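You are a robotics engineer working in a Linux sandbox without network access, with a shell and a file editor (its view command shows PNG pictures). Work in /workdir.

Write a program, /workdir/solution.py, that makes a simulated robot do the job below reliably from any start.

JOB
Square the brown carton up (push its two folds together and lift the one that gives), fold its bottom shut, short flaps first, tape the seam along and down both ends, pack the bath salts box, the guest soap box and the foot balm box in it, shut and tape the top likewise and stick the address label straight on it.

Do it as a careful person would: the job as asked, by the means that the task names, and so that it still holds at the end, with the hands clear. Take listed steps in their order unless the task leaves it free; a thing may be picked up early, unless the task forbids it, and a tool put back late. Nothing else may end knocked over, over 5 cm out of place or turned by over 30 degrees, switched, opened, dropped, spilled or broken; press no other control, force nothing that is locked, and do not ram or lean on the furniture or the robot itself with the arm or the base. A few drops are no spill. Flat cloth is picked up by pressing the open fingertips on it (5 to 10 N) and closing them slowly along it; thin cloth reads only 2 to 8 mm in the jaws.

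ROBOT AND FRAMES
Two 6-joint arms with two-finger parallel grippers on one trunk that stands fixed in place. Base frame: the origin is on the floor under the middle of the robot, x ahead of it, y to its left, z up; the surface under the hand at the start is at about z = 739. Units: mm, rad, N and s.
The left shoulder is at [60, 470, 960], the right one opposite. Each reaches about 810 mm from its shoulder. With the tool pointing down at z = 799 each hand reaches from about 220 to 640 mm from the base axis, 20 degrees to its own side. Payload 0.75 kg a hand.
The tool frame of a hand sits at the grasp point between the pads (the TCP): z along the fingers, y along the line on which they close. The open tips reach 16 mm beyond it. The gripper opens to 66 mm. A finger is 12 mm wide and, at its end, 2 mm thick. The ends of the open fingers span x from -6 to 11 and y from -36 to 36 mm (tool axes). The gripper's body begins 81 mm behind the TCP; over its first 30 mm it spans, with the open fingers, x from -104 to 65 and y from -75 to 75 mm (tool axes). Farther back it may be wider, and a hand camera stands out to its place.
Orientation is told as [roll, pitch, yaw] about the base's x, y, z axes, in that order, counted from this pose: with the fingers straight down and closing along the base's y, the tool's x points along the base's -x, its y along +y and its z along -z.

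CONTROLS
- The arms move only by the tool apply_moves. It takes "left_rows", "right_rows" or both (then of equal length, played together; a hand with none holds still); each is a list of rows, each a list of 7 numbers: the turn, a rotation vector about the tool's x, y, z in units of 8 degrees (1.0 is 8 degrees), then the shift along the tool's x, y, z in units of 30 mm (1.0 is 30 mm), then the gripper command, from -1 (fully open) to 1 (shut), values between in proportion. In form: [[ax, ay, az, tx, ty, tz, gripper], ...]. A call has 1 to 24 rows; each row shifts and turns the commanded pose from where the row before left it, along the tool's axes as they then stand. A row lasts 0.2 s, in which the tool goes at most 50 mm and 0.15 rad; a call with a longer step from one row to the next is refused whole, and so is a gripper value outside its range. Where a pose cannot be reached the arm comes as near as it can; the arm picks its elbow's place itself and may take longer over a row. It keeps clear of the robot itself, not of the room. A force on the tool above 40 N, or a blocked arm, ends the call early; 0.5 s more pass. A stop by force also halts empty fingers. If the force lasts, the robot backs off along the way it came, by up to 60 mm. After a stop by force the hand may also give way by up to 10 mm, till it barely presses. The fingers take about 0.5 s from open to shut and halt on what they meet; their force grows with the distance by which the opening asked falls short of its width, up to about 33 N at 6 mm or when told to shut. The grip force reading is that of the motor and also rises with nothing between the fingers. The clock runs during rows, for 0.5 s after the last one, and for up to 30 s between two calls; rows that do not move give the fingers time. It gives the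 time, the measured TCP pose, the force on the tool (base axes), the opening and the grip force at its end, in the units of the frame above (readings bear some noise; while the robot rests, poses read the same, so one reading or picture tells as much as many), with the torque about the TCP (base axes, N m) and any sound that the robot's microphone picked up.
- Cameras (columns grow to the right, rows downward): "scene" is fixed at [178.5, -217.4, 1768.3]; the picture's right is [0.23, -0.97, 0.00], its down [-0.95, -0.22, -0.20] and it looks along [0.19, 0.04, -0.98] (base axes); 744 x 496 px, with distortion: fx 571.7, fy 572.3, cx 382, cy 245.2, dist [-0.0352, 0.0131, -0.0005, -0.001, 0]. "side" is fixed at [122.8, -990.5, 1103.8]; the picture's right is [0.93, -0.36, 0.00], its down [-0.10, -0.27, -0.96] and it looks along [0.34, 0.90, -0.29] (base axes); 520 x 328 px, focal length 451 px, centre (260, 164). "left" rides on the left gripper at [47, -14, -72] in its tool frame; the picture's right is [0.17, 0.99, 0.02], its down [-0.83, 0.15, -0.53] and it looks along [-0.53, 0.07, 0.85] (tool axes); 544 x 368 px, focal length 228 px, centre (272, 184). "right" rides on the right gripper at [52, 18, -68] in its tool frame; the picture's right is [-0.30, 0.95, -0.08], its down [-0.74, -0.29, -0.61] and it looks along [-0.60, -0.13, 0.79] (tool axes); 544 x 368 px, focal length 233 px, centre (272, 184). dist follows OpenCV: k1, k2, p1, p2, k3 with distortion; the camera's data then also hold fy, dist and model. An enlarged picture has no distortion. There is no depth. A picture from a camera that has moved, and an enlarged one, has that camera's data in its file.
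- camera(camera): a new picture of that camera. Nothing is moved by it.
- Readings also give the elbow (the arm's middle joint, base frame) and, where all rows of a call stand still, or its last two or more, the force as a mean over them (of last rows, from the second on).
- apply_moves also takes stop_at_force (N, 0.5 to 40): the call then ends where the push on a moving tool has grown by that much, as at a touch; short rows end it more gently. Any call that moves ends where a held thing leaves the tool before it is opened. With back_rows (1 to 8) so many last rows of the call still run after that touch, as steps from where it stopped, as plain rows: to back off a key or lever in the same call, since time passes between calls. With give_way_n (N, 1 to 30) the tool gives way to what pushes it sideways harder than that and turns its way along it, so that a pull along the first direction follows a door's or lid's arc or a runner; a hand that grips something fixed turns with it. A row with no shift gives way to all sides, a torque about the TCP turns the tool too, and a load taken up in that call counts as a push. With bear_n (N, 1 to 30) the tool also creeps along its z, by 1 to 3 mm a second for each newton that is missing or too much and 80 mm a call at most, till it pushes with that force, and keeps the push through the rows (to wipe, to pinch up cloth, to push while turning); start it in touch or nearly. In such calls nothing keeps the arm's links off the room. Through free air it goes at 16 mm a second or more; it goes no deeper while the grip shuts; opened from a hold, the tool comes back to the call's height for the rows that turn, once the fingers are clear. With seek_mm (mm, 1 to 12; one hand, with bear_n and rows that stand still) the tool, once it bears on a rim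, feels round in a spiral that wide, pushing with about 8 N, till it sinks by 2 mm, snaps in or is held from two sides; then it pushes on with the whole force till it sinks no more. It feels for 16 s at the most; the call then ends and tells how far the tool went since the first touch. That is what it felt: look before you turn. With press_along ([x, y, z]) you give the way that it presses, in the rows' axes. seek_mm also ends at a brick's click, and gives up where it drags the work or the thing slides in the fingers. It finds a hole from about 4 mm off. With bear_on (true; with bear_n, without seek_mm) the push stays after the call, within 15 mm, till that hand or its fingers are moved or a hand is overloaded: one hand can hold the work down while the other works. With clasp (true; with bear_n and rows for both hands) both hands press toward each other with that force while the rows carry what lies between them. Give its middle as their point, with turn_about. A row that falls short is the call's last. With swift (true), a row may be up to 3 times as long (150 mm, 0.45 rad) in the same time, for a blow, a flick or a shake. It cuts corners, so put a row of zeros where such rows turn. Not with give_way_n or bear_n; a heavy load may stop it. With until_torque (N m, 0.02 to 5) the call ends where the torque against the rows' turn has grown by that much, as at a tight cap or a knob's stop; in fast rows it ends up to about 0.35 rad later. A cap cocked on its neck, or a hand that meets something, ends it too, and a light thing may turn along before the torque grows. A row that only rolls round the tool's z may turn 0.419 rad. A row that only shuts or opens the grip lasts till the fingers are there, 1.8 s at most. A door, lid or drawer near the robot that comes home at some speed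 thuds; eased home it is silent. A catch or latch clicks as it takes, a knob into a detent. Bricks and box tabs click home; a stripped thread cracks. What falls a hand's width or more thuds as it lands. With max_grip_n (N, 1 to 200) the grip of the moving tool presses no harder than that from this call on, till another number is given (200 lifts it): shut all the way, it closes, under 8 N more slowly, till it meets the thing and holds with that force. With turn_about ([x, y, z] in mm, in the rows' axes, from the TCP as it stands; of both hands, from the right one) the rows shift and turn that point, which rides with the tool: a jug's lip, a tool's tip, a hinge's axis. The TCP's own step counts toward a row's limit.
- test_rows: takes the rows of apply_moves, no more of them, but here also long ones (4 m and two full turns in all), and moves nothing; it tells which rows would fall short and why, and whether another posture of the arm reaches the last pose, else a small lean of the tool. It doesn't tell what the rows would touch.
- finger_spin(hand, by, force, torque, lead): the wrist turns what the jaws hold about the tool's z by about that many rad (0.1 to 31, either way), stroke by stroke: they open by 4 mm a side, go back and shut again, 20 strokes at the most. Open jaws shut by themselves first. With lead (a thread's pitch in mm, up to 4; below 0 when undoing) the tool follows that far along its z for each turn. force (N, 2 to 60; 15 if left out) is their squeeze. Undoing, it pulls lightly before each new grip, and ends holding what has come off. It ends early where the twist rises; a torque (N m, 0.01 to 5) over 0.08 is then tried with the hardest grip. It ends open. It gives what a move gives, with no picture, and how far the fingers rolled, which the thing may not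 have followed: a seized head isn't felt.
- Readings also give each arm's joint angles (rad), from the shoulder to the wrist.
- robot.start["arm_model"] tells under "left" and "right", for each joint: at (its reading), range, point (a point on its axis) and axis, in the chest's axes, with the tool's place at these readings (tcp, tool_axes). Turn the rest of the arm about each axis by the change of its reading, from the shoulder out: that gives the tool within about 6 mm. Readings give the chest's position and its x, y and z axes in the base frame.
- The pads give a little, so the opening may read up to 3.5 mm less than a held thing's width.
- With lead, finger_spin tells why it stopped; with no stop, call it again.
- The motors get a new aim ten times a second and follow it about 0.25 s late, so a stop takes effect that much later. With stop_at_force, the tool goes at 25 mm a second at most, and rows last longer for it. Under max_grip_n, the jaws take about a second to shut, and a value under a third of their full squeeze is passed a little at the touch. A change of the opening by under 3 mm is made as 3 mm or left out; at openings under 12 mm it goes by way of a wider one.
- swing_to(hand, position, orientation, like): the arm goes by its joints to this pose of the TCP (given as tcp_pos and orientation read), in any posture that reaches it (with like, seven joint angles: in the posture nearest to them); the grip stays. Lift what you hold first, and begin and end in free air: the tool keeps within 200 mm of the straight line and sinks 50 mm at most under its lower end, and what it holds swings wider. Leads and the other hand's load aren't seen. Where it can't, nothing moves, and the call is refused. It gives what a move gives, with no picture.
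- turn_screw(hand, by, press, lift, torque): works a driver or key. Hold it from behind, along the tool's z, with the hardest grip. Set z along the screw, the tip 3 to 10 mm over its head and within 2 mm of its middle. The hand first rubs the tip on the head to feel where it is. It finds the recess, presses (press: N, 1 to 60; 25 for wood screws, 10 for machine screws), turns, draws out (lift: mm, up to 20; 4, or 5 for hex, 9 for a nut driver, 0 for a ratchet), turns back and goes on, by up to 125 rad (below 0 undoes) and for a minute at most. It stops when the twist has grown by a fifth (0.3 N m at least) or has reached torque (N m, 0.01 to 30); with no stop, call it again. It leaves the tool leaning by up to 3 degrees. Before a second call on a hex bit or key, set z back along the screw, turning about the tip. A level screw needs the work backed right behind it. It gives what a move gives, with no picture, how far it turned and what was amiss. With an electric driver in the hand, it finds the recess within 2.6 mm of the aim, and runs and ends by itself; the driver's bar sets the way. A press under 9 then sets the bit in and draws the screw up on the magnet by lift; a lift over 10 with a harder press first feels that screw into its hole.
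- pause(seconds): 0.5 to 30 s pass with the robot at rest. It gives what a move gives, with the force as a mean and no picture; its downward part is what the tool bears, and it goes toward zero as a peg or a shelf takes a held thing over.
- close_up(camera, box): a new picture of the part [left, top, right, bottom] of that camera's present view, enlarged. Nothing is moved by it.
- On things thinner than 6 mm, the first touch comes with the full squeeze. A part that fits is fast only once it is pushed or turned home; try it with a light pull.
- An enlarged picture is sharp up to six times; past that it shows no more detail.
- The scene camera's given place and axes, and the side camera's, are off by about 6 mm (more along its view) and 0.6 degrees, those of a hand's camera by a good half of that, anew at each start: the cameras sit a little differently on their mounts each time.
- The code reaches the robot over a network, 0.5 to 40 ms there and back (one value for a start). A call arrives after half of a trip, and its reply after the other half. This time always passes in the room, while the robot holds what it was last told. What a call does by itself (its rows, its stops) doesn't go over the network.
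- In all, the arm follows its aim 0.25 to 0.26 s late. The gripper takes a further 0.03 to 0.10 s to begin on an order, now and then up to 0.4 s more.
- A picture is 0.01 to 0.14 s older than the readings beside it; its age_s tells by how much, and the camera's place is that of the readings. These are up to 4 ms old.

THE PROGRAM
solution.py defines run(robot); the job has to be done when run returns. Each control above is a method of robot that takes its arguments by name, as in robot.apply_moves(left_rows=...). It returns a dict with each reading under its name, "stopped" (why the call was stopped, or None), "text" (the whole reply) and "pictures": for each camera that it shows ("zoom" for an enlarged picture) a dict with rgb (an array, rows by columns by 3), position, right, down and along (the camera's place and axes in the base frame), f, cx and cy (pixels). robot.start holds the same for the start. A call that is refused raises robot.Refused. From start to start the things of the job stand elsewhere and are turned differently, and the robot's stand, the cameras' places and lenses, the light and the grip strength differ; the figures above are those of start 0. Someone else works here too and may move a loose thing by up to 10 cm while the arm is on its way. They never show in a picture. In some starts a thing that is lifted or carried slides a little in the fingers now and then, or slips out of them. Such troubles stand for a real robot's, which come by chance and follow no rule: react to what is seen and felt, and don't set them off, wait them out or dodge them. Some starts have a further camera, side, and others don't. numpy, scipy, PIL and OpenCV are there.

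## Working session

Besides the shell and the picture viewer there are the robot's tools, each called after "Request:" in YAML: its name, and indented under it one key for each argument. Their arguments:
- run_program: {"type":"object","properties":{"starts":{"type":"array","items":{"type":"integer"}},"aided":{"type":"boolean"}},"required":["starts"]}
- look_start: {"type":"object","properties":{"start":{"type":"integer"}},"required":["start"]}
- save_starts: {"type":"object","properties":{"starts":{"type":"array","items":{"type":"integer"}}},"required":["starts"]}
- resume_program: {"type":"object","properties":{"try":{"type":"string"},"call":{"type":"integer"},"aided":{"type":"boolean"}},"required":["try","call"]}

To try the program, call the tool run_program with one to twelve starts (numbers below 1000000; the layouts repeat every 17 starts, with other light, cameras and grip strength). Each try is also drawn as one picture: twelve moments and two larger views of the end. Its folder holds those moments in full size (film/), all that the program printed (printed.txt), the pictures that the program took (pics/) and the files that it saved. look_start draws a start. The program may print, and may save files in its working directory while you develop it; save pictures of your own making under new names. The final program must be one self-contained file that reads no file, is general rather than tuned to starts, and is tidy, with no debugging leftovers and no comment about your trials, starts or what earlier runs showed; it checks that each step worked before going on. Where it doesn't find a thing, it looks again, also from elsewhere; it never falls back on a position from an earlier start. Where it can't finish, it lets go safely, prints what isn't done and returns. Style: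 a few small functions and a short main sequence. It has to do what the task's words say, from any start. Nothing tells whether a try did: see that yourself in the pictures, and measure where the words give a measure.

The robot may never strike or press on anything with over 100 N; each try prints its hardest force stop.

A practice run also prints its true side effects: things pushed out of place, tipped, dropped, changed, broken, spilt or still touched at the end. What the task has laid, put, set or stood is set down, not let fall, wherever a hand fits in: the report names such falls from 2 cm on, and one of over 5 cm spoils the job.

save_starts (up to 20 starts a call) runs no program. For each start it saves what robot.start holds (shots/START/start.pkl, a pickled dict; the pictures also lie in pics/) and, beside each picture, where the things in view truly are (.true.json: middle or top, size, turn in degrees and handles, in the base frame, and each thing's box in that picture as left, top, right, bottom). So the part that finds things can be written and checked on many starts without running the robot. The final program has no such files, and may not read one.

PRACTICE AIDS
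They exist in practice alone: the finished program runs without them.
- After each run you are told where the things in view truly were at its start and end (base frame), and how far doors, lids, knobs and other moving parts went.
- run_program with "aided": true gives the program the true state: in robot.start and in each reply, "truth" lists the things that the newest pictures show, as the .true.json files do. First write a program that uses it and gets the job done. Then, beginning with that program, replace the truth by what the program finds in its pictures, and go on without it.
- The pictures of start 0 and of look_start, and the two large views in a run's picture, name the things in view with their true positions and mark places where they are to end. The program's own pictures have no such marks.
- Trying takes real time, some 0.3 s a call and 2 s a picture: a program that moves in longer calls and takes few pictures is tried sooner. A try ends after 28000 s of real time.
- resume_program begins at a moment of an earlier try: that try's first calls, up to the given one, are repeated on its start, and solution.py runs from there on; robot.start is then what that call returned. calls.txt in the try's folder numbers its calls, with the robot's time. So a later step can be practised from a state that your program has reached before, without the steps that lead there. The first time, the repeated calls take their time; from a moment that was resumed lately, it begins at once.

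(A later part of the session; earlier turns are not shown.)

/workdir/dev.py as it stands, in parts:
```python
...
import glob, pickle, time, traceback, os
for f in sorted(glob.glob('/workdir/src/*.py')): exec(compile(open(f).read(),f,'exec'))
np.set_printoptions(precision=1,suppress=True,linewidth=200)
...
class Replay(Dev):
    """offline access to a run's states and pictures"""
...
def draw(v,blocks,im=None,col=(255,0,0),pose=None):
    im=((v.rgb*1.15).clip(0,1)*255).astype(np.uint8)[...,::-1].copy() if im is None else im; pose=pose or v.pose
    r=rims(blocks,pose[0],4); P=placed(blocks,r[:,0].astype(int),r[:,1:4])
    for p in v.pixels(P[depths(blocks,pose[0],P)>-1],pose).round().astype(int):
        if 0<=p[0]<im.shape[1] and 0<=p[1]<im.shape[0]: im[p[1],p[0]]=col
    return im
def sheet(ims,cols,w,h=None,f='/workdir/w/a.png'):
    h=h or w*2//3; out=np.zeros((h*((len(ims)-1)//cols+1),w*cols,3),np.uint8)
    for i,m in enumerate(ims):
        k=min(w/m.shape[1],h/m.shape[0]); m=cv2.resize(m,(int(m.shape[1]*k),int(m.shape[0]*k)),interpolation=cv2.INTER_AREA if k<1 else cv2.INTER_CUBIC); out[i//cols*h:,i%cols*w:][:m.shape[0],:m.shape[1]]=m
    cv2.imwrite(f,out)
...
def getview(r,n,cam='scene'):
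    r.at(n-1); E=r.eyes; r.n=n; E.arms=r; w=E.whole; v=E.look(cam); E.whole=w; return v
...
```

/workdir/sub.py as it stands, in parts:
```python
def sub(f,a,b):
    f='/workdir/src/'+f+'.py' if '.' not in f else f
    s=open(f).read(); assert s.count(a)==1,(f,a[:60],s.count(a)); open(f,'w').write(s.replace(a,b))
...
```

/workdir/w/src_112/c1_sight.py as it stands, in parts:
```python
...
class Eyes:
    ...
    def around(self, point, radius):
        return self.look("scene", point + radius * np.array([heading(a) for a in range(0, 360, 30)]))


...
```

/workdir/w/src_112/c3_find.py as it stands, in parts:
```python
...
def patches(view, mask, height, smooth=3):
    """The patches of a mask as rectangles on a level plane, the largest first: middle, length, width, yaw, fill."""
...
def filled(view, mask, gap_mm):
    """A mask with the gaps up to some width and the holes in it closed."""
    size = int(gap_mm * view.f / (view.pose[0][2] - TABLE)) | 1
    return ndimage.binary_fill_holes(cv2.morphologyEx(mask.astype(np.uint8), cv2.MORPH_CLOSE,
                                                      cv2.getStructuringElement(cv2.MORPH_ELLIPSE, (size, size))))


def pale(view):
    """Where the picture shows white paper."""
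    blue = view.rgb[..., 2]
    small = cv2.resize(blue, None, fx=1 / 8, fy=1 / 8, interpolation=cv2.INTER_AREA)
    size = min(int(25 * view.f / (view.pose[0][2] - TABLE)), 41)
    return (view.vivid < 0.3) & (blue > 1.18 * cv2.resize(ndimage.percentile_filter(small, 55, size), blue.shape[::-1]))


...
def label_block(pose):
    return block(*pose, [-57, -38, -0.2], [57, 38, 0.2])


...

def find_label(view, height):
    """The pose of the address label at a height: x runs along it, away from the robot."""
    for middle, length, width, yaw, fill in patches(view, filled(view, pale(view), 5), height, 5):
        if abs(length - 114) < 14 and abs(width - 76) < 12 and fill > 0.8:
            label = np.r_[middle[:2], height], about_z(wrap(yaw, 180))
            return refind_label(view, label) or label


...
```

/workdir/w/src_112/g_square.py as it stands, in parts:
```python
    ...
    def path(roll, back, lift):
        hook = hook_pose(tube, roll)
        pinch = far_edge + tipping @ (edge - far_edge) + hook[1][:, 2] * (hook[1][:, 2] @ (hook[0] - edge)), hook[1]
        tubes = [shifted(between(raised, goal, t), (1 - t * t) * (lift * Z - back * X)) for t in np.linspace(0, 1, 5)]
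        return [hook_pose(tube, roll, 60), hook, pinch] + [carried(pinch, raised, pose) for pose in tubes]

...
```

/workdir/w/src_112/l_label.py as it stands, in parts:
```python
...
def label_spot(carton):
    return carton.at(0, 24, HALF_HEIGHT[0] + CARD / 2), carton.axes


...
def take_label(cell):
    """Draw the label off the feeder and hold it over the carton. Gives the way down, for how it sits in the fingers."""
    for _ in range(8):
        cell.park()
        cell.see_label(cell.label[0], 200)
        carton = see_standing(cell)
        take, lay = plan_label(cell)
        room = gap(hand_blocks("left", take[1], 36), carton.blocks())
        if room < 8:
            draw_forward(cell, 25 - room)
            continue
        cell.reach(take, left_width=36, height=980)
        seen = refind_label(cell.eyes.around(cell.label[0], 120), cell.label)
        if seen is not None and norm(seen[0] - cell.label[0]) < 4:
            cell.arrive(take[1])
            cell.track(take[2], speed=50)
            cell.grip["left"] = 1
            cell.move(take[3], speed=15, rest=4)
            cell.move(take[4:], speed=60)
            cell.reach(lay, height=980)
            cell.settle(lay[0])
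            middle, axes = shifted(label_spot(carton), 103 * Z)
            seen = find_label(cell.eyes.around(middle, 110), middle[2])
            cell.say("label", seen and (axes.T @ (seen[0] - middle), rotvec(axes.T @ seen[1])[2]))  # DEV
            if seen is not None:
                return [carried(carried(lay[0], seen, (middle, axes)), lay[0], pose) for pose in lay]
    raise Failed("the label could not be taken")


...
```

```bash
cd /workdir; export OMP_NUM_THREADS=1; cat > w/t1.py <<'E'
import sys; sys.path[:0]=['/workdir']
from dev import *
r=Replay('112_start25'); v=getview(r,634)
h=label_spot(r.carton)[0][2]+103
m=filled(v, pale(v), 5)
print([(p[0].round(),*np.round(p[1:],2)) for p in patches(v,m,h,5)])
sheet([draw(v,[label_block((np.r_[label_spot(r.carton)[0][:2],h],r.carton.axes))]),np.dstack([m*255]*3).astype(np.uint8)],2,600)
E
python3 w/t1.py; sed -n 120,130p src/c3_find.py; cat src/c1_sight.py
```

```text
[(array([ 425., -147.,  948.]), np.float64(98.97), np.float64(77.47), np.float64(130.51), np.float64(0.94)), (array([417.,   3., 948.]), np.float64(63.44), np.float64(15.87), np.float64(164.36), np.float64(0.61)), (array([364., -61., 948.]), np.float64(27.04), np.float64(11.48), np.float64(98.52), np.float64(0.32))]
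def find_gun(view, table):
    """The pose of the tape gun as it lies on its side: x runs from the handle to the roller."""
    mask = view.mask(RED)
    hubs = [p for p in patches(view, mask, table + 53) if abs(p[1] - 74) < 14 and abs(p[2] - 74) < 20]
    handles = [p for p in patches(view, mask, table + 29) if 70 < p[1] < 160 and 18 < p[2] < 55]
    for hub, handle in itertools.product(hubs, handles):
        R = about_z(handle[3] + 180 * (heading(handle[3]) @ (hub[0] - handle[0]) < 0))
        if gun := refind_gun(view, (hub[0] - R @ ROLL - 24 * Z, R)):
            return gun




# ---------------------------------------------------------------- pictures

TABLE = 738


class View:
    """A picture with its pinhole camera, its colours balanced on the green of the table."""

    def __init__(self, picture, gain=None):
        rgb, self.f = picture["rgb"], picture["f"]
        self.centre = np.array([picture["cx"], picture["cy"]]) - 0.5
        axes = np.column_stack([picture[k] for k in ("right", "down", "along")])
        self.pose = np.array(picture["position"], float), Rotation.from_matrix(axes).as_matrix()
        if "dist" in picture:
            K = np.array([[self.f, 0, self.centre[0]], [0, self.f, self.centre[1]], [0, 0, 1]])
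            rgb = cv2.undistort(rgb, K * [1, picture["fy"] / self.f, 1], np.array(picture["dist"]), None, K)
        rgb = cv2.GaussianBlur(rgb.astype(np.float32), (0, 0), 0.8) / 255
        self.gain = self.balance(rgb) if gain is None else gain
        self.rgb = (rgb * self.gain).astype(np.float32)
        self.hue, self.vivid, self.bright = cv2.split(cv2.cvtColor(self.rgb, cv2.COLOR_RGB2HSV))

    def pixels(self, points, pose=None):
        eye, axes = pose or self.pose
        d = (points - eye) @ axes
        return self.centre + self.f * d[..., :2] / np.maximum(d[..., 2:], 1)

    def points(self, pixels, height):
        """Where the rays through pixels meet a level plane."""
        d = (np.asarray(pixels) - self.centre) / self.f @ self.pose[1].T[:2] + self.pose[1][:, 2]
        return self.pose[0] + d * (height - self.pose[0][2]) / d[..., 2:]

    def mask(self, colour):
        hue, spread, least, most, bright = colour
        return ((np.abs(wrap(self.hue - hue)) <= spread) & (self.vivid >= least) & (self.vivid <= most)
                & (self.bright > bright))

    def balance(self, rgb):
        """The gains that give the table, the greenest large area before the robot, its usual colour."""
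        ground = self.points(np.indices(rgb.shape[1::-1]).T, TABLE)
        rgb = rgb[(np.abs(ground[..., :2] - [480, -70]) < [160, 500]).all(-1)]
        rgb = rgb[rgb[:, 1] > 0.45 * np.percentile(rgb[:, 1], 85)]
        redness = rgb[:, 0] / rgb[:, 1]
        return np.array([0.41, 0.5, 0.46]) / np.median(rgb[np.abs(redness - np.percentile(redness, 12)) < 0.07], axis=0)


def sample(image, pixels):
    uv = np.asarray(pixels, np.float32)
    values = cv2.remap(np.asarray(image, np.float32), uv.reshape(len(uv), -1, 2), None, cv2.INTER_LINEAR)
    return values.reshape(uv.shape[:-1] + image.shape[2:])


def depths(blocks, eye, points):
    """How far beyond each point its ray from the eye first meets a block."""
    if not blocks:
        return np.full(len(points), np.inf)
    c, R, h = (np.array(v) for v in zip(*blocks))
    start, way = np.einsum("bi,bij->bj", eye - c, R), np.einsum("pi,bij->pbj", points - eye, R) + 1e-9
    near, far = ((s * np.sign(way) * h - start) / way for s in (-1, 1))
    t = np.where((near.max(-1) < far.min(-1)) & (near.max(-1) > 0), near.max(-1), np.inf).min(-1)
    return (t - 1) * np.linalg.norm(points - eye, axis=1)


def rims(blocks, eye, step):
    """Points along the blocks' outlines: the block's number, then place, tangent and outward way in its axes."""
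    rows = []
    for b, (c, R, h) in enumerate(blocks):
        e = R.T @ (eye - c)
        for i, j, k in (0, 1, 2), (1, 2, 0), (2, 0, 1):
            n = int(2 * h[i] / step)
            for sj, sk in (1, 1), (1, -1), (-1, 1), (-1, -1):
                if (sj * e[j] > h[j]) != (sk * e[k] > h[k]):
                    along, out = np.eye(3)[i], sj * np.eye(3)[j] + sk * np.eye(3)[k]
                    rows += [np.r_[b, h * (out + along * ((2 * m + 1) / n - 1)), along, out] for m in range(n)]
    return np.array(rows)


def placed(blocks, number, local):
    c, R = (np.array(v)[number] for v in list(zip(*blocks))[:2])
    return c + np.einsum("pij,pj->pi", R, local)


def edges(view, pose, blocks, inside, reach, inner, step):
    """Seek a thing's edges across its expected outline, up to reach mm off it."""
    rim, eye = rims(blocks, pose[0], step), pose[0]
    number, local = rim[:, 0].astype(int), rim[:, 1:4]
    points = placed(blocks, number, local)
    out = np.cross(placed(blocks, number, local + rim[:, 4:7]) - points, points - eye)
    out *= (np.sign((out * (placed(blocks, number, local + rim[:, 7:]) - points)).sum(1)) / np.linalg.norm(out, axis=1))[:, None]
    behind = np.minimum(*(depths(blocks, eye, points + d * out) for d in (2, 7)))
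    at = view.pixels(points, pose)
    keep = ((behind > (12 if inner else 1e6)) & (depths(view.hiding, eye, points) > 0)
            & (at > 3).all(1) & (at < np.array(view.hue.shape[::-1]) - 4).all(1) & ((points - eye) @ pose[1][:, 2] > 30))
    if keep.sum() < 3:
        return None
    at, across, free = at[keep], view.pixels((points + out)[keep], pose) - at[keep], np.isinf(behind[keep])
    scale = np.linalg.norm(across, axis=1)
    across /= scale[:, None]
    half = int(reach * np.median(scale)) + 7
    line = at[:, None] + np.arange(-half, half + 1)[:, None] * across[:, None]
    tone = sum(np.log(sample(view.rgb, line + d * across[:, None, ::-1] * [1, -1]) + 0.05) for d in (-1.5, 0, 1.5)) / 3
    own, lit = sample(inside, line), sample(view.bright, line) > 0.02
    change = np.linalg.norm(np.exp(tone[:, 2:]) - np.exp(tone[:, :-2]), axis=2)
    before, here, after = change[:, 2:-4], change[:, 3:-3], change[:, 4:-2]
    good = ((here > before) & (here >= after) & (here > 0.015) & (own[:, :-8] + own[:, 1:-7] > 0.9) & lit[:, 8:]
            & ((own[:, 8:] + own[:, 7:-1] < 1.1) | ~free[:, None]))
    offset = np.arange(4 - half, half - 3) + 0.5 * (before - after) / np.minimum(before - 2 * here + after, -1e-9)
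    best = np.argsort(-here * good, axis=1)[:, :3]
    found = np.take_along_axis(np.where(good, offset, 1e3), best, axis=1) + (at * across).sum(1)[:, None]
    return number[keep], local[keep], across / scale[:, None], found / scale[:, None]


def misses(view, pose, blocks, match):
    """How many mm each point of an outline lies off the nearest edge that was seen for it."""
    number, local, across, found = match
    off = (view.pixels(placed(blocks, number, local), pose) * across).sum(1)[:, None] - found
    return np.take_along_axis(off, np.abs(off).argmin(1)[:, None], axis=1)[:, 0]


def softened(miss, scale):
    """A miss that counts ever less, the less likely it is to be the right edge."""
    return miss / np.hypot(miss, scale)


def fit(scenery, guess, doubt, reaches, inner=False, step=6, also=lambda x: []):
    """Adjust a model's numbers till its outline lies on the edges seen.

    scenery(numbers) lists (view, camera pose, blocks, mask of the thing's colour). Gives the numbers
    and, for each view, the share of the outline that was found."""
    x = guess = np.array(guess, float)
    for reach in reaches:
        matches = [edges(*sight, reach, inner, step) for sight in scenery(x)]

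        def errors(y):
            return [np.zeros(0) if m is None else misses(*sight[:3], m) for sight, m in zip(scenery(y), matches)]

        def costs(y):
            return np.r_[softened(np.concatenate(errors(y)), reach / 2), (y - guess) / doubt, also(y)]

        x = optimize.least_squares(costs, x, x_scale=doubt, ftol=1e-5, max_nfev=30).x
    return x, np.array([(np.abs(e) < 2).sum() / max(len(e), 20) for e in errors(x)])


class Eyes:
    """Takes pictures and knows how far the cameras sit off their given places."""

    def __init__(self, arms):
        self.arms, self.whole = arms, None
        self.gain, self.mount = {}, {camera: np.zeros(6) for camera in HANDS + ("scene",)}

    def look(self, camera="scene", points=None):
        """A picture; from the scene camera, the part of it that holds the points."""
        arms = self.arms
        if points is None:
            picture = arms.call("camera", camera=camera)["pictures"][camera]
        else:
            at, size = self.whole.pixels(points), np.array(self.whole.hue.shape[::-1])
            low = np.clip(at.min(0), 0, size - 60)
            box = np.r_[low, np.clip(at.max(0), low + 60, size)]
            picture = arms.call("close_up", camera=camera, box=[int(v) for v in box])["pictures"]["zoom"]
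        view = View(picture, self.gain.get(camera))
        view.camera, view.given, self.gain[camera] = camera, view.pose, view.gain
        if camera in HANDS:
            view.joints, view.tool = arms.joints(camera) - arms.offsets[camera], arms.reading(camera)
        view.hiding = [b for h in HANDS for b in hand_blocks(h, arms.pose(h), arms.width(h))[:8 if h == camera else None]]
        view.pose = corrected(view, self.mount[camera], arms.offsets.get(camera))
        if camera == "scene" and points is None:
            self.whole = view
        return view

    def around(self, point, radius):
        return self.look("scene", point + radius * np.array([heading(a) for a in range(0, 360, 30)]))


def corrected(view, mount, offsets):
    eye, axes = view.given
    pose = eye + axes @ mount[:3], axes @ turn(mount[3:], 1)
    return nudged(view.camera, pose, view.joints, offsets) if view.camera in HANDS else pose
```

View /workdir/w/a.png

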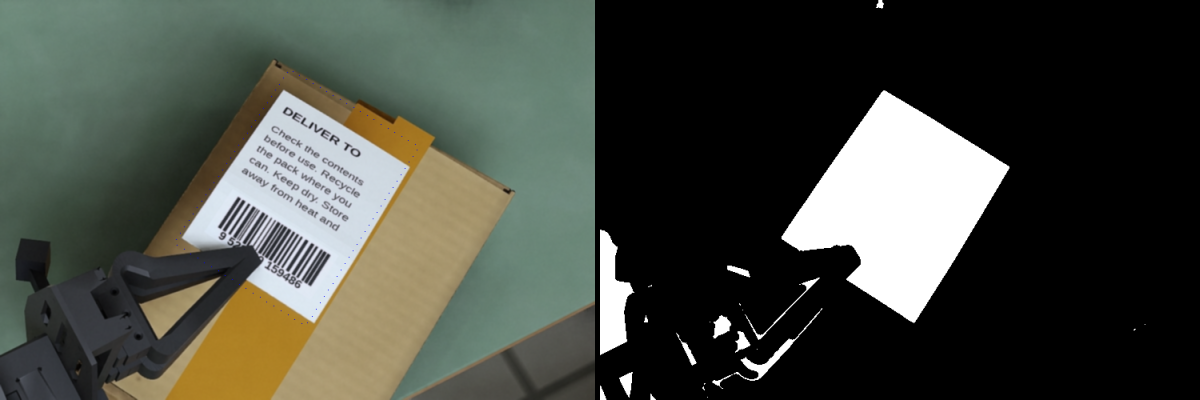

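```bash
cd /workdir; export OMP_NUM_THREADS=1; python3 - <<'E'
from sub import *
sub('c3_find','''def find_label(view, height):
    """The pose of the address label at a height: x runs along it, away from the robot."""''','''def find_label(view, height, shortest=100):
    """The pose of the address label at a height: x runs along it, away from the robot."""''')
sub('c3_find','if abs(length - 114) < 14 and','if shortest < length < 128 and')
sub('l_label','seen = find_label(cell.eyes.around(middle, 110), middle[2])','seen = find_label(cell.eyes.around(middle, 110), middle[2], shortest=84)  # it droops')
E
cat src/i_tape.py; sed -n 60,119p src/c3_find.py
```

```text
# ---------------------------------------------------------------- taping

ORIGIN = np.zeros(3), np.eye(3)
HANDLE, NOSE, DROOP = np.array([-46, -18, -3]), np.array([154, -51, -29]), 42
END, TOP = LONG / 2 + CARD + 12, HALF_HEIGHT[0] + CARD + 12


def gun_grasp(gun, tilt, twist=0):
    return gun[0] + gun[1] @ HANDLE, gun[1] @ leaning(heading(twist), tilt, 180)


USUAL_HOLD = shifted(gun_grasp(ORIGIN, DROOP + 7), [-9, 0, -7])  # it sags a little once it hangs free


def gun_lift(gun, tilt, twist):
    """The hand's path from above the handle on; the gun turns in a light grip while its nose rests on the table."""
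    grasp = gun_grasp(gun, tilt, twist)
    path = [shifted(grasp, -70 * grasp[1][:, 2]), grasp]
    for t, lift in (0.5, 0), (1, 0), (1, 90):
        lean = tilt + t * (min(tilt, 6) - tilt)
        place = gun[0] + gun[1] @ (NOSE + about_y(t * (DROOP - lean)) @ (HANDLE - NOSE)) + lift * Z
        beyond = max(0, norm((place - SHOULDER["right"])[:2]) - 560)
        path.append((place - t * beyond * outward("right", place), gun_grasp(gun, lean, twist)[1]))
    return path


def plan_lift(cell, gun):
    def margins(path):
        yield from cell.margins("right", path, cell.obstacles("gun", "trunk"))
        yield gap(hand_blocks("right", path[1]), TRUNK) - 18

    return best((gun_lift(gun, tilt, twist) for tilt in (0, 10, 20, 28, 36, -12, -24) for twist in (0, 7, -7, 14, -14)),
                margins, 8, "grasp the tape gun")


def pick_gun(cell):
    at_home = cell.gun is cell.gun_home and bool(cell.solids["gun"])
    for again in range(6):
        if again or not cell.solids["gun"]:
            cell.park("right")
            cell.see_gun()
            cell.gun_home = cell.gun if at_home else cell.gun_home
        before, path = cell.gun, plan_lift(cell, cell.gun)
        cell.reach(right=path, right_width=66, height=1000)
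        if (seen := refind_gun(cell.eyes.look("right"), cell.gun)) or again % 2:
            cell.say("gun", seen and (before[1].T @ (seen[0] - before[0]), rotvec(seen[1] @ before[1].T)[2]), refind_gun.dbg[1] * 100)  # DEV
            path = [carried(pose, before, seen or before) for pose in path]
            cell.arrive(right=path[1], speed=80)
            cell.jaws(right=0, force=12, rest=5)
            cell.gun_hold, cell.solids["gun"], at_home = USUAL_HOLD, [], False
            if cell.move(right=path[2:4], speed=80) and cell.jaws(right=0) and cell.move(right=path[4]) and 18 < cell.width("right") < 26:
                cell.push["right"] = 4.3 * Z
                return
            cell.jaws(right=66)
            cell.move(right=path[4])
    raise Failed("the tape gun could not be picked up")


def put_gun(cell, place):
    """Lay the gun down, nose first."""
    slid = place[1] @ (cell.gun_hold[0] - HANDLE) * [0.7, 0.7, 0]
    path = [shifted(pose, slid) for pose in plan_lift(cell, place)[::-1]]
    cell.reach(right=path, height=min(1080, cell.aim["right"][0][2] + 60))
    cell.arrive(right=shifted(path[1], 10 * Z), within=4)
    cell.push["right"] = 0 * Z
    cell.move(right=path[1:4], speed=60)
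    cell.jaws(right=66)
    cell.move(right=path[4])
    cell.gun, cell.solids["gun"] = place, gun_blocks(place)


@persistent
def move_gun(cell, place):
    pick_gun(cell)
    put_gun(cell, place)
    cell.park()


def return_gun(cell):
    """See to it that the gun lies where it was found."""
    for _ in range(4):
        cell.see_gun()
        cell.say("gun lies", cell.gun_home[1].T @ (cell.gun[0] - cell.gun_home[0]), rotvec(cell.gun[1] @ cell.gun_home[1].T)[2])  # DEV
        if norm(cell.gun[0] - cell.gun_home[0]) < 32 and norm(rotvec(cell.gun[1] @ cell.gun_home[1].T)) < 18:
            return
        move_gun(cell, cell.gun_home)
    raise Failed("the tape gun does not lie in its place")


def clear_gun(cell, needed):
    """Lay the gun aside for the time being, if it lies where room is needed."""
    def margins(place):
        yield gap(gun_blocks(place), needed) - 10
        yield gap(gun_blocks(place), cell.obstacles("gun")) - 10
        yield norm((place[0] + place[1] @ HANDLE - SHOULDER["right"])[:2]) - 250
        yield 620 - norm((place[0] + place[1] @ HANDLE - SHOULDER["right"])[:2])

    if gap(cell.solids["gun"], needed) < 5:
        shifts = sorted(itertools.product(range(-60, 61, 20), range(0, -221, -20), [0]), key=norm)
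        move_gun(cell, best((shifted(cell.gun_home, by) for by in shifts), margins, 15, "lay the tape gun aside"))


def gun_at(carton, along, height, lean, aside=0):
    """The upright gun with its roller at a place by the seam; the lean is positive with the handle ahead."""
    R = about_z(carton.yaw) @ about_y(-lean) @ np.column_stack([-Z, X, -Y])
    return carton.at(along, aside + max(lean, 0) / 10, height) - R @ ROLLER, R  # leaning ahead, it bends the wrist aside


def holding(cell, gun):
    """The pose of the right hand that brings the gun in it into a pose."""
    return carried(cell.gun_hold, ORIGIN, gun)


def see_held_gun(cell):
    """How the gun sits in the fingers."""
    hand, before = cell.pose("right"), cell.gun_hold

    def hold(x):
        return before[0] + x[:3], turn(x[3:], 1) @ before[1]

    def blocks(x):
        gun = carried(ORIGIN, hold(x), hand)
        return ([block(*gun, [-150, -28, -15], [-28, -7, 15]), block(gun[0] + gun[1] @ ROLLER, gun[1] @ about_z(117), [0, 11, -24], [100, 12, 24])]
                + disc(gun, ROLL, 53, -24, 24, 9) + disc(gun, ROLLER, 12, -24, 24, 4))

    view = cell.eyes.look("scene", np.r_[corners(blocks(np.zeros(6))) + [40, 40, 0], corners(blocks(np.zeros(6))) - [40, 40, 0]])
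    mask = view.mask(AMBER) | view.mask(RED)
    x, seen = max((fit(lambda x: [(view, view.pose, blocks(x), mask)], [0, 0, 0, 0, droop, 0], [5, 1.5, 4, 1, 8, 1], (20, 8, 4))
                   for droop in (0, -8, 8)), key=lambda result: result[1][0])
    cell.dbg = view, blocks(x), mask  # DEV
    cell.say("hold", x, seen * 100)  # DEV
    return hold(x) if seen[0] > 0.4 else before


def roller_path(cell, steps):
    return [holding(cell, gun_at(cell.carton, *step)) for step in steps]


READY = [(END + 22, TOP, -25), (END + 22, 30, -36)]
UP_AND_OVER = [(END - 22, 54, -46), (END - 14, TOP + 4, -46), (END - 15, TOP + 18, -38), (94, TOP + 10, -20),
               (92, TOP - 15, -12, -7), (40, TOP - 15, 0, -8)]
ALONG = [(-20, TOP - 15, 12, -8), (-70, TOP - 15, 22, -6)]
OVER = [(-108, TOP - 15, 40, -3), (-END - 4, TOP - 8, 54), (-END - 12, TOP - 8, 56), (-END - 4, 40, 61)]


def steady_pose(carton):
    """The left hand on the far flap, beside the gun's way."""
    return tips_at(carton.at(0, 52, HALF_HEIGHT[0] + CARD), leaning(heading(carton.yaw - 42), 64))


def roll(cell, steps, speed=50):
    """Run the roller through places by the seam. Tells what was heard."""
    cell.sounds.clear()
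    cell.trace = lambda i: [(np.array(steps[i]), cell.carton.axes.T @ (T[0] + T[1] @ ROLLER - cell.carton.middle), cell.carton.axes.T @ rotvec(T[1] @ gun_at(cell.carton, *steps[i])[1].T), "M", 10 * cell.carton.axes[:, 1] @ cell.now["right_moment"]) for T in [tgun(cell)]][0]  # DEV
    if not cell.move(right=roller_path(cell, steps), speed=speed):
        raise Mishap("the tape gun was stopped on its way")
    return cell.sounds


def stick(cell, end, height, lean, overlaps):
    """Press the roller on an end wall, ever harder, till the tape is heard to take. Gives how far in to aim along that wall."""
    for overlap in overlaps:
        if "rip" in roll(cell, [(end * (END - overlap), height, lean)]):
            break
    return end * (END - overlap - 4 - 2 * end)


def roller_place(cell):
    gun = carried(ORIGIN, cell.gun_hold, cell.pose("right"))
    return cell.carton.axes.T @ (gun[0] + gun[1] @ ROLLER - cell.carton.middle)


def feel_top(cell):
    """Correct the height of the gun in the fingers while its roller stands on the carton."""
    cell.say("felt", roller_place(cell) - TOP * Z)  # DEV
    cell.gun_hold = shifted(cell.gun_hold, (roller_place(cell)[2] - TOP) * carried(ORIGIN, cell.gun_hold, cell.pose("right"))[1][2])


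def lift_left_hand(cell):
    if cell.push["left"].any():
        cell.bear("left", 0)
        cell.shift(40 * Z)
        cell.grip["left"] = 1
        cell.move(shifted(steady_pose(cell.carton), 40 * Z + 130 * heading(cell.carton.yaw + 135)))


def lay_strip(cell):
    """Lay a strip up the right end, along the seam and down the left end, where the blade cuts it."""
    roll(cell, [(END + 4, 22, -43)])
    along = stick(cell, 1, 24, -44, (22, 26, 30))
    roll(cell, [(along, 24, -44), (along, 46, -44)] + UP_AND_OVER)
    lift_left_hand(cell)
    feel_top(cell)
    roll(cell, ALONG)
    see_held_gun(cell)  # DEV
    steady = steady_pose(cell.carton)
    steady = shifted(steady, max(0, stretch("left", steady) - 584) * (cell.carton.axes @ [-1, 0.3, 0]))
    cell.move(shifted(steady, 25 * Z))
    cell.settle(shifted(steady, 25 * Z), within=4)
    cell.move(cell.leading("left", shifted(steady, -2 * Z)), speed=60)
    cell.bear("left", 11)
    roll(cell, OVER)
    see_held_gun(cell)  # DEV
    if roller_place(cell)[2] > 45:  # it still hangs on the edge
        roll(cell, [(-END - 24, TOP, 52), (-END - 16, 40, 58), OVER[-1]])
    along = stick(cell, -1, 44, 61, (30, 34, 38))
    roll(cell, [(along, 44, 61), (along, 10, 58), (along, 14, 55)])
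    for lean in 46, 40, 34:
        if "snap" in roll(cell, [(along, 14, lean)]):
            break


def tape_seam(cell):
    """Fetch the gun, tape the seam that the left hand holds shut, and lay the gun down again."""
    pick_gun(cell)
    cell.reach(right=roller_path(cell, READY + UP_AND_OVER + ALONG + OVER), height=1080)
    cell.gun_hold = see_held_gun(cell)
    with contextlib.suppress(Mishap):
        lay_strip(cell)
    along, _, height = np.clip(roller_place(cell) * [1.35, 1, 1], -150, 150)
    roll(cell, [(along, height + 6, -along / 4.5), (along, TOP + 40, -along / 5)])
    lift_left_hand(cell)
    cell.park("left")
    roll(cell, [(x, TOP + 50, -x / 10) for x in (max(along, 0), 90)], 150)
    if not cell.holds_gun():
        raise Mishap("the tape gun slipped out of the fingers")
    put_gun(cell, cell.gun_home if cell.carton.flaps[4] else cell.gun)


def tape_shows(view, carton, places):
    """For places (along, height) on the tape's way, whether their colour differs from that of the card beside them."""
    rgb = sample(view.rgb, view.pixels(np.array([[carton.at(x, y, z) for y in (-11, -6, 6, 11, -48, -40, 40, 48)] for x, z in places])))
    tint = (rgb[..., 2] + 0.01) / (rgb[..., 0] + 0.01)
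    tape_shows.dbg = 100 * (np.median(tint[:, :4], axis=1) - np.median(tint[:, 4:], axis=1))  # DEV
    return np.abs(np.median(tint[:, :4], axis=1) - np.median(tint[:, 4:], axis=1)) > 0.08


def is_taped(cell):
    """Look whether the tape runs along the seam and down both ends."""
    cell.park()
    carton = see_standing(cell)
    shown = [tape_shows(cell.eyes.around(carton.middle, 170), carton, [(x, TOP - 14) for x in range(-100, 101, 10)]).mean()]
    cell.say("tape", tape_shows.dbg.round())  # DEV
    cell.reach(eased("left", tips_at(carton.at(-200, 0, 70), leaning(heading(carton.yaw - 15), 30))),
               eased("right", tips_at(carton.at(175, 0, 70), leaning(-carton.axes[:, 0], 35, 180))), left_width=66, right_width=66, height=1000)
    for hand, end in ("left", -1), ("right", 1):
        shown.append(tape_shows(cell.eyes.look(hand), carton, [(end * (END - 12), z) for z in range(36, 17, -3)]).mean())
        cell.say("tape", tape_shows.dbg.round())  # DEV
    cell.park()
    cell.say("shown", shown)  # DEV
    return min(shown) > 0.8
            near = view.pixels(middle + np.mgrid[-1:1:41j, -1:1:41j, :1].T[0] * [length / 2 + 12, width / 2 + 12, 0] @ about_z(yaw).T)
            votes = {other: sample(view.mask(BOXES[other][0]), near).mean() for other in BOXES}
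            rated.append((2 * votes[name] - sum(votes.values()), middle, yaw, size))
    for middle, length, width, yaw, fill in patches(view, filled(view, view.mask(colour) & (view.vivid > 0.4), 6), floor + 30, 5):
        for sides in np.array(size)[[[0, 1, 2], [0, 2, 1]]]:
            slant = np.abs(about_z(yaw).T @ unit(view.pose[0] - middle)) * sides[2]
            off = norm([length, width] - sides[:2] - slant[:2])
            rated.append((0.03 - off / 700 - (fill < 0.75), middle, yaw, sides))
    vote, middle, yaw, sides = max(rated, key=lambda r: r[0], default=(0,) * 4)
    return (np.r_[middle[:2], floor + sides[2] / 2], about_z(yaw), np.array(sides) / 2) if vote > 0.01 else None


def hull(shape, pixels):
    return cv2.fillConvexPoly(np.zeros(shape, np.uint8), cv2.convexHull(pixels.astype(np.int32)), 1)


def refind_box(view, name, box, floor):
    """A box that stands about where it stood, with its true size; a part of its outline will do."""
    near = hull(view.hue.shape, view.pixels(corners([(*box[:2], box[2] + [16, 16, 2])])))
    coloured = cv2.morphologyEx(near * view.mask(BOXES[name][0]), cv2.MORPH_OPEN, np.ones((3, 3)))
    if not coloured.any():
        return None
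    glare = near * (view.rgb[..., 0] > 0.95 * view.rgb[..., 1]) * (view.bright > 0.9 * np.median(view.bright[coloured > 0]))
    masks = [hull(near.shape, cv2.findNonZero(m)) for m in (coloured, near * ndimage.binary_propagation(coloured, mask=glare))]

    def model(x):
        return np.r_[x[:2], floor + x[3] * box[2][2] + x[4]], about_z(x[2]), x[3] * box[2]

    x, seen = max((fit(lambda x: [(view, view.pose, [model(x)], mask)], [*box[0][:2], bearing(box[1][:, 0]), scale, 0],
                       [8, 8, 8, 0.05, 3], (16, 7, 3), step=3) for mask in masks for scale in (0.95, 1.05)), key=lambda r: r[1][0])
    refind_box.dbg = x, seen, model(x), masks[1]  # DEV
    return model([*x[:4], 0]) if seen[0] > 0.55 else None


def disc(pose, middle, radius, low, high, count):
    return [block(pose[0] + pose[1] @ middle, pose[1] @ about_z(180 * i / count),
                  *(np.array([radius, radius * np.tan(np.pi / 2 / count), 0]) * s + z * Z for s, z in ((-1, low), (1, high))))
            for i in range(count)]


ROLL, ROLLER = np.array([38, 9, 0]), np.array([142, -51, 0])


def gun_blocks(pose):
    return ([block(*pose, [-153, -29, -14], [-26, -6, 14]), block(*pose, [80, -63, -29], [154, -5, 29])]
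            + disc(pose, ROLL, 53, -29, 29, 4))


def refind_gun(view, gun):
    """The tape gun that lies about where it lay, by its red handle and hub."""
    def pose(x):
        return np.r_[x[:2], gun[0][2]], about_z(x[2])

    mask = view.mask(RED)
    x, seen = fit(lambda x: [(view, view.pose, gun_blocks(pose(x))[:1] + disc(pose(x), ROLL, 37, 23, 25, 9), mask)],
                  [*gun[0][:2], bearing(gun[1][:, 0])], [20, 20, 10], (12, 5), step=4)
    refind_gun.dbg = x, seen  # DEV
    return pose(x) if seen[0] > 0.45 else None
```

```bash
cd /workdir; export OMP_NUM_THREADS=1; cat w/g3.py w/g2.py; python3 w/g3.py 112
```

```text
"""g3.py runs : lateral roller error at key places of each taping"""
import sys; sys.path[:0]=['/workdir']
from dev import *
np.set_printoptions(precision=0)
for d in sorted(sum((glob.glob('/workdir/runs/%s_*'%a) for a in sys.argv[1:]),[])):
  L=open(d+'/log.txt').read(); r=Replay(d)
  for m in re.finditer(r'\[(\d+)\] felt',L):
    n0=int(m[1]); sh=re.search(r'shown (.*)',L[m.end():]); last=0; out=[]
    for n in range(n0,n0+16):
        if n in r.pics or n not in r.hist: continue
        r.at(n); c=r.carton; T=tgun(r); C=tcarton(r); A=about_z(c.yaw+wrap(bearing(C[1])-c.yaw,180)); f=lambda h:(lambda G:c.axes.T@(G[0]+G[1]@ROLLER-c.middle))(carried(ORIGIN,r.gun_hold,h))
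        if norm(r.aim['right'][0]-last)<.1: continue
        last=r.aim['right'][0]; cmd=f(r.aim['right'])
        out.append('%3.0f/%3.0f'%(f(r.pose('right'))[1],(A.T@(T[0]+T[1]@ROLLER-C[0]))[1])); mv=A.T@(C[0]-c.middle)
        if len(out)==1: mv0=mv
        if cmd[2]<20: break
    print(d[-11:].replace('_start',' '),n0,'top' if c.flaps[4] else 'bot',' '.join(out[:4]),'..%d'%len(out),out[-1],mv0[:2],(mv-mv0)[:2],'%.0f'%wrap(bearing(C[1])-c.yaw,180),sh and [round(float(x),1) for x in re.findall(r'\(([\d.]+)\)',sh[1])])
"""g2.py run a b : roller per call"""
import sys; sys.path[:0]=['/workdir']
from dev import *
np.set_printoptions(precision=0)
r=Replay(sys.argv[1]); last=0
for n in range(int(sys.argv[2]),int(sys.argv[3])+1):
    if n in r.pics or n not in r.hist: continue
    r.at(n); c=r.carton; T=tgun(r); C=tcarton(r); A=about_z(c.yaw+wrap(bearing(C[1])-c.yaw,180)); f=lambda h:(lambda G:c.axes.T@(G[0]+G[1]@ROLLER-c.middle))(carried(ORIGIN,r.gun_hold,h))
    if norm(r.aim['right'][0]-last)<.1: continue
    last=r.aim['right'][0]; d=A.T@T[1][:,0]
    print(n,'cmd',f(r.aim['right']),'est',f(r.pose('right')),'true',A.T@(T[0]+T[1]@ROLLER-C[0]),'lean %.0f %.0f'%(bearing([-d[2],d[0]]),57*d[1]),'F',A.T@r.now['right_force'],'M',10*A.T@r.now['right_moment'],'s %.0f'%stretch('right',r.pose('right')),'C',A.T@(C[0]-c.middle))
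112 17 299 bot   1/  1   5/  6   4/ -0   5/ -2 ..5   5/ -5 [0. 4.] [0. 4.] -0 [1.0, 1.0, 1.0]
112 19 296 bot   2/  2   6/  2   6/  5   4/  4 ..5   5/  5 [3. 5.] [ 0. -1.] 1 [1.0, 1.0, 1.0]
112 19 613 top   4/ -1   5/  0   4/  3   1/-15 ..5   2/-23 [3. 5.] [0. 0.] 1 [1.0, 1.0, 1.0]
112 21 305 bot   1/ -0   3/ -5   2/ -8   3/-10 ..5   4/ -9 [-1. -2.] [0. 4.] 0 [1.0, 1.0, 1.0]
112 22 285 bot   1/ -6   5/ -7   5/ -6   3/-13 ..7   5/-19 [3. 4.] [0. 0.] 0 [1.0, 1.0, 0.7]
112 22 354 bot   2/ -5   4/ -5   4/ -5   3/-12 ..5   5/-12 [3. 4.] [0. 0.] -0 [1.0, 1.0, 1.0]
112 22 641 top   5/ -4   5/ -9   3/-13   4/-27 ..7   5/-36 [3. 4.] [0. 0.] 0 [1.0, 0.0, 1.0]
112 23 287 bot  -0/ -6   5/ -2   5/ -1   4/ -2 ..5   5/ -4 [ 3. -7.] [-0. -0.] -1 [1.0, 1.0, 1.0]
112 25 287 bot   0/  2   4/  1   4/ -0   3/ -3 ..5   3/ -3 [1. 6.] [ 0. -0.] 0 [1.0, 1.0, 1.0]
112 25 586 top   2/  2   3/  2   4/ -0   3/ -1 ..5   4/  1 [0. 5.] [0. 0.] 1 [1.0, 1.0, 1.0]
112 27 264 bot   1/  0   7/  3   6/  2   5/ -4 ..5   6/ -2 [ 2. -0.] [0. 0.] 0 [1.0, 1.0, 1.0]
112 27 564 top   2/ -2   5/  0   2/ -2   2/ -8 ..5   4/-18 [ 2. -2.] [0. 0.] 0 [1.0, 1.0, 1.0]
112 28 360 bot   1/  2   4/  4   3/ -4   4/ -5 ..5   5/ -6 [7. 0.] [-0.  6.] -1 [1.0, 1.0, 1.0]
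112 32 310 bot   1/ -3   6/ -0   5/ -6   6/-13 ..5   6/-10 [4. 4.] [-0.  7.] -1 [1.0, 1.0, 1.0]
```

```bash
cd /workdir; export OMP_NUM_THREADS=1; for a in "112_start19 606 626" "112_start22 634 656" "112_start25 580 599" "112_start19 290 309"; do echo $a; python3 w/g2.py $a | sed 's/\.//g; s/  */ /g; s/\[ /[/g'; done
```

```text
112_start19 606 626
606 cmd [130 -0 22] est [129 -4 20] true [128 -2 19] lean -42 0 F [-5 -4 -4] M [-0 -3 -1] s 475 C [3 5 -1]
607 cmd [104 -0 24] est [124 -3 19] true [126 -1 15] lean -40 2 F [11 5 -6] M [0 -6 1] s 461 C [3 5 -1]
609 cmd [40 -8 51] est [40 4 65] true [37 -1 64] lean -1 0 F [1 6 5] M [-2 3 0] s 376 C [3 5 -1]
614 cmd [-70 -4 51] est [-62 5 66] true [-57 0 64] lean 25 -2 F [4 -3 6] M [-0 -4 1] s 421 C [3 5 -1]
622 cmd [-130 6 40] est [-133 4 37] true [-128 3 36] lean 61 -4 F [6 -3 -3] M [-0 5 1] s 548 C [3 5 -0]
624 cmd [-96 6 44] est [-118 1 36] true [-127 -15 25] lean 53 -6 F [-13 6 -6] M [-0 9 -3] s 522 C [3 5 -1]
625 cmd [-94 5 14] est [-113 2 8] true [-128 -23 -5] lean 46 -10 F [-12 5 -7] M [1 7 -1] s 504 C [3 5 -0]
626 cmd [-94 5 14] est [-114 2 8] true [-133 -23 -3] lean 37 -9 F [-11 5 -7] M [2 7 -1] s 479 C [3 5 -0]
112_start22 634 656
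634 cmd [130 -0 22] est [130 -5 20] true [130 -4 12] lean -41 0 F [-7 -6 -3] M [-0 -3 -1] s 514 C [3 4 3]
635 cmd [104 0 24] est [123 -5 20] true [127 -3 8] lean -38 2 F [12 6 -6] M [-0 -6 2] s 498 C [3 4 3]
637 cmd [40 -8 51] est [43 5 67] true [42 -6 63] lean 0 -0 F [2 4 4] M [-3 4 1] s 394 C [3 4 3]
642 cmd [-70 -4 51] est [-63 5 65] true [-58 -9 64] lean 26 -2 F [4 -4 3] M [0 -3 1] s 416 C [3 4 3]
649 cmd [-130 6 40] est [-130 3 39] true [-129 -13 39] lean 62 -5 F [7 -5 -3] M [-0 5 1] s 528 C [3 4 3]
651 cmd [-96 6 44] est [-114 4 40] true [-127 -27 27] lean 55 -9 F [-11 7 -7] M [-0 7 -3] s 506 C [3 4 3]
652 cmd [-92 6 44] est [-111 3 40] true [-128 -30 24] lean 53 -9 F [-11 6 -7] M [-0 7 -3] s 503 C [3 4 3]
653 cmd [-88 6 44] est [-107 4 39] true [-129 -33 21] lean 52 -10 F [-12 6 -6] M [-0 7 -3] s 500 C [3 4 3]
654 cmd [-86 5 14] est [-105 5 10] true [-130 -36 -6] lean 45 -12 F [-10 7 -8] M [2 6 -1] s 482 C [3 4 3]
655 cmd [-86 5 14] est [-106 4 10] true [-134 -36 -3] lean 36 -12 F [-10 6 -7] M [2 5 -1] s 462 C [3 4 3]
656 cmd [-86 4 14] est [-108 4 12] true [-136 -37 2] lean 30 -11 F [-9 6 -6] M [2 6 -1] s 447 C [3 4 3]
112_start25 580 599
580 cmd [104 -0 24] est [125 -3 18] true [126 -4 14] lean -40 1 F [12 6 -7] M [-1 -6 2] s 480 C [0 5 -1]
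582 cmd [40 -8 51] est [41 2 65] true [40 1 63] lean -0 1 F [3 7 2] M [-1 3 1] s 383 C [0 5 -1]
587 cmd [-70 -4 51] est [-63 3 66] true [-63 2 62] lean 24 1 F [3 -3 4] M [1 -3 1] s 407 C [0 5 -1]
593 cmd [-130 6 40] est [-131 4 37] true [-130 -0 34] lean 60 -2 F [7 -4 -3] M [-1 4 1] s 515 C [0 5 -1]
595 cmd [-96 6 44] est [-121 3 39] true [-126 -1 30] lean 55 -0 F [-13 5 -6] M [-1 9 -2] s 491 C [0 5 -1]
596 cmd [-94 5 14] est [-118 4 9] true [-125 1 -1] lean 48 0 F [-12 6 -7] M [1 8 -0] s 473 C [0 5 -1]
597 cmd [-94 5 14] est [-118 3 10] true [-128 2 1] lean 39 0 F [-10 6 -8] M [1 7 0] s 454 C [0 5 -1]
598 cmd [-150 3 106] est [-153 2 105] true [-166 1 99] lean 25 -1 F [-1 1 -8] M [1 3 1] s 488 C [0 5 -1]
112_start19 290 309
290 cmd [104 0 24] est [125 -4 15] true [125 -3 12] lean -40 2 F [15 7 -3] M [-1 -7 1] s 529 C [3 6 -1]
292 cmd [40 -8 51] est [41 2 66] true [40 1 63] lean -1 1 F [3 5 6] M [-3 3 1] s 458 C [3 5 -1]
297 cmd [-70 -4 51] est [-61 6 66] true [-58 2 64] lean 24 -1 F [3 -4 4] M [1 -4 1] s 475 C [3 5 -1]
303 cmd [-130 6 40] est [-134 6 35] true [-129 5 33] lean 60 -4 F [-0 1 -3] M [-0 5 1] s 558 C [3 5 -1]
305 cmd [-96 6 44] est [-122 4 35] true [-125 4 25] lean 55 -2 F [-14 9 -4] M [-1 9 -2] s 535 C [3 5 -1]
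306 cmd [-94 5 14] est [-117 5 6] true [-123 5 -6] lean 48 -2 F [-12 6 -4] M [1 7 -1] s 518 C [3 5 -1]
307 cmd [-94 5 14] est [-116 4 7] true [-126 6 -5] lean 38 -2 F [-11 8 -4] M [1 6 -2] s 504 C [3 5 -1]
308 cmd [-150 3 106] est [-155 5 103] true [-164 14 95] lean 25 -1 F [5 -8 -9] M [2 2 1] s 555 C [3 5 -1]
```

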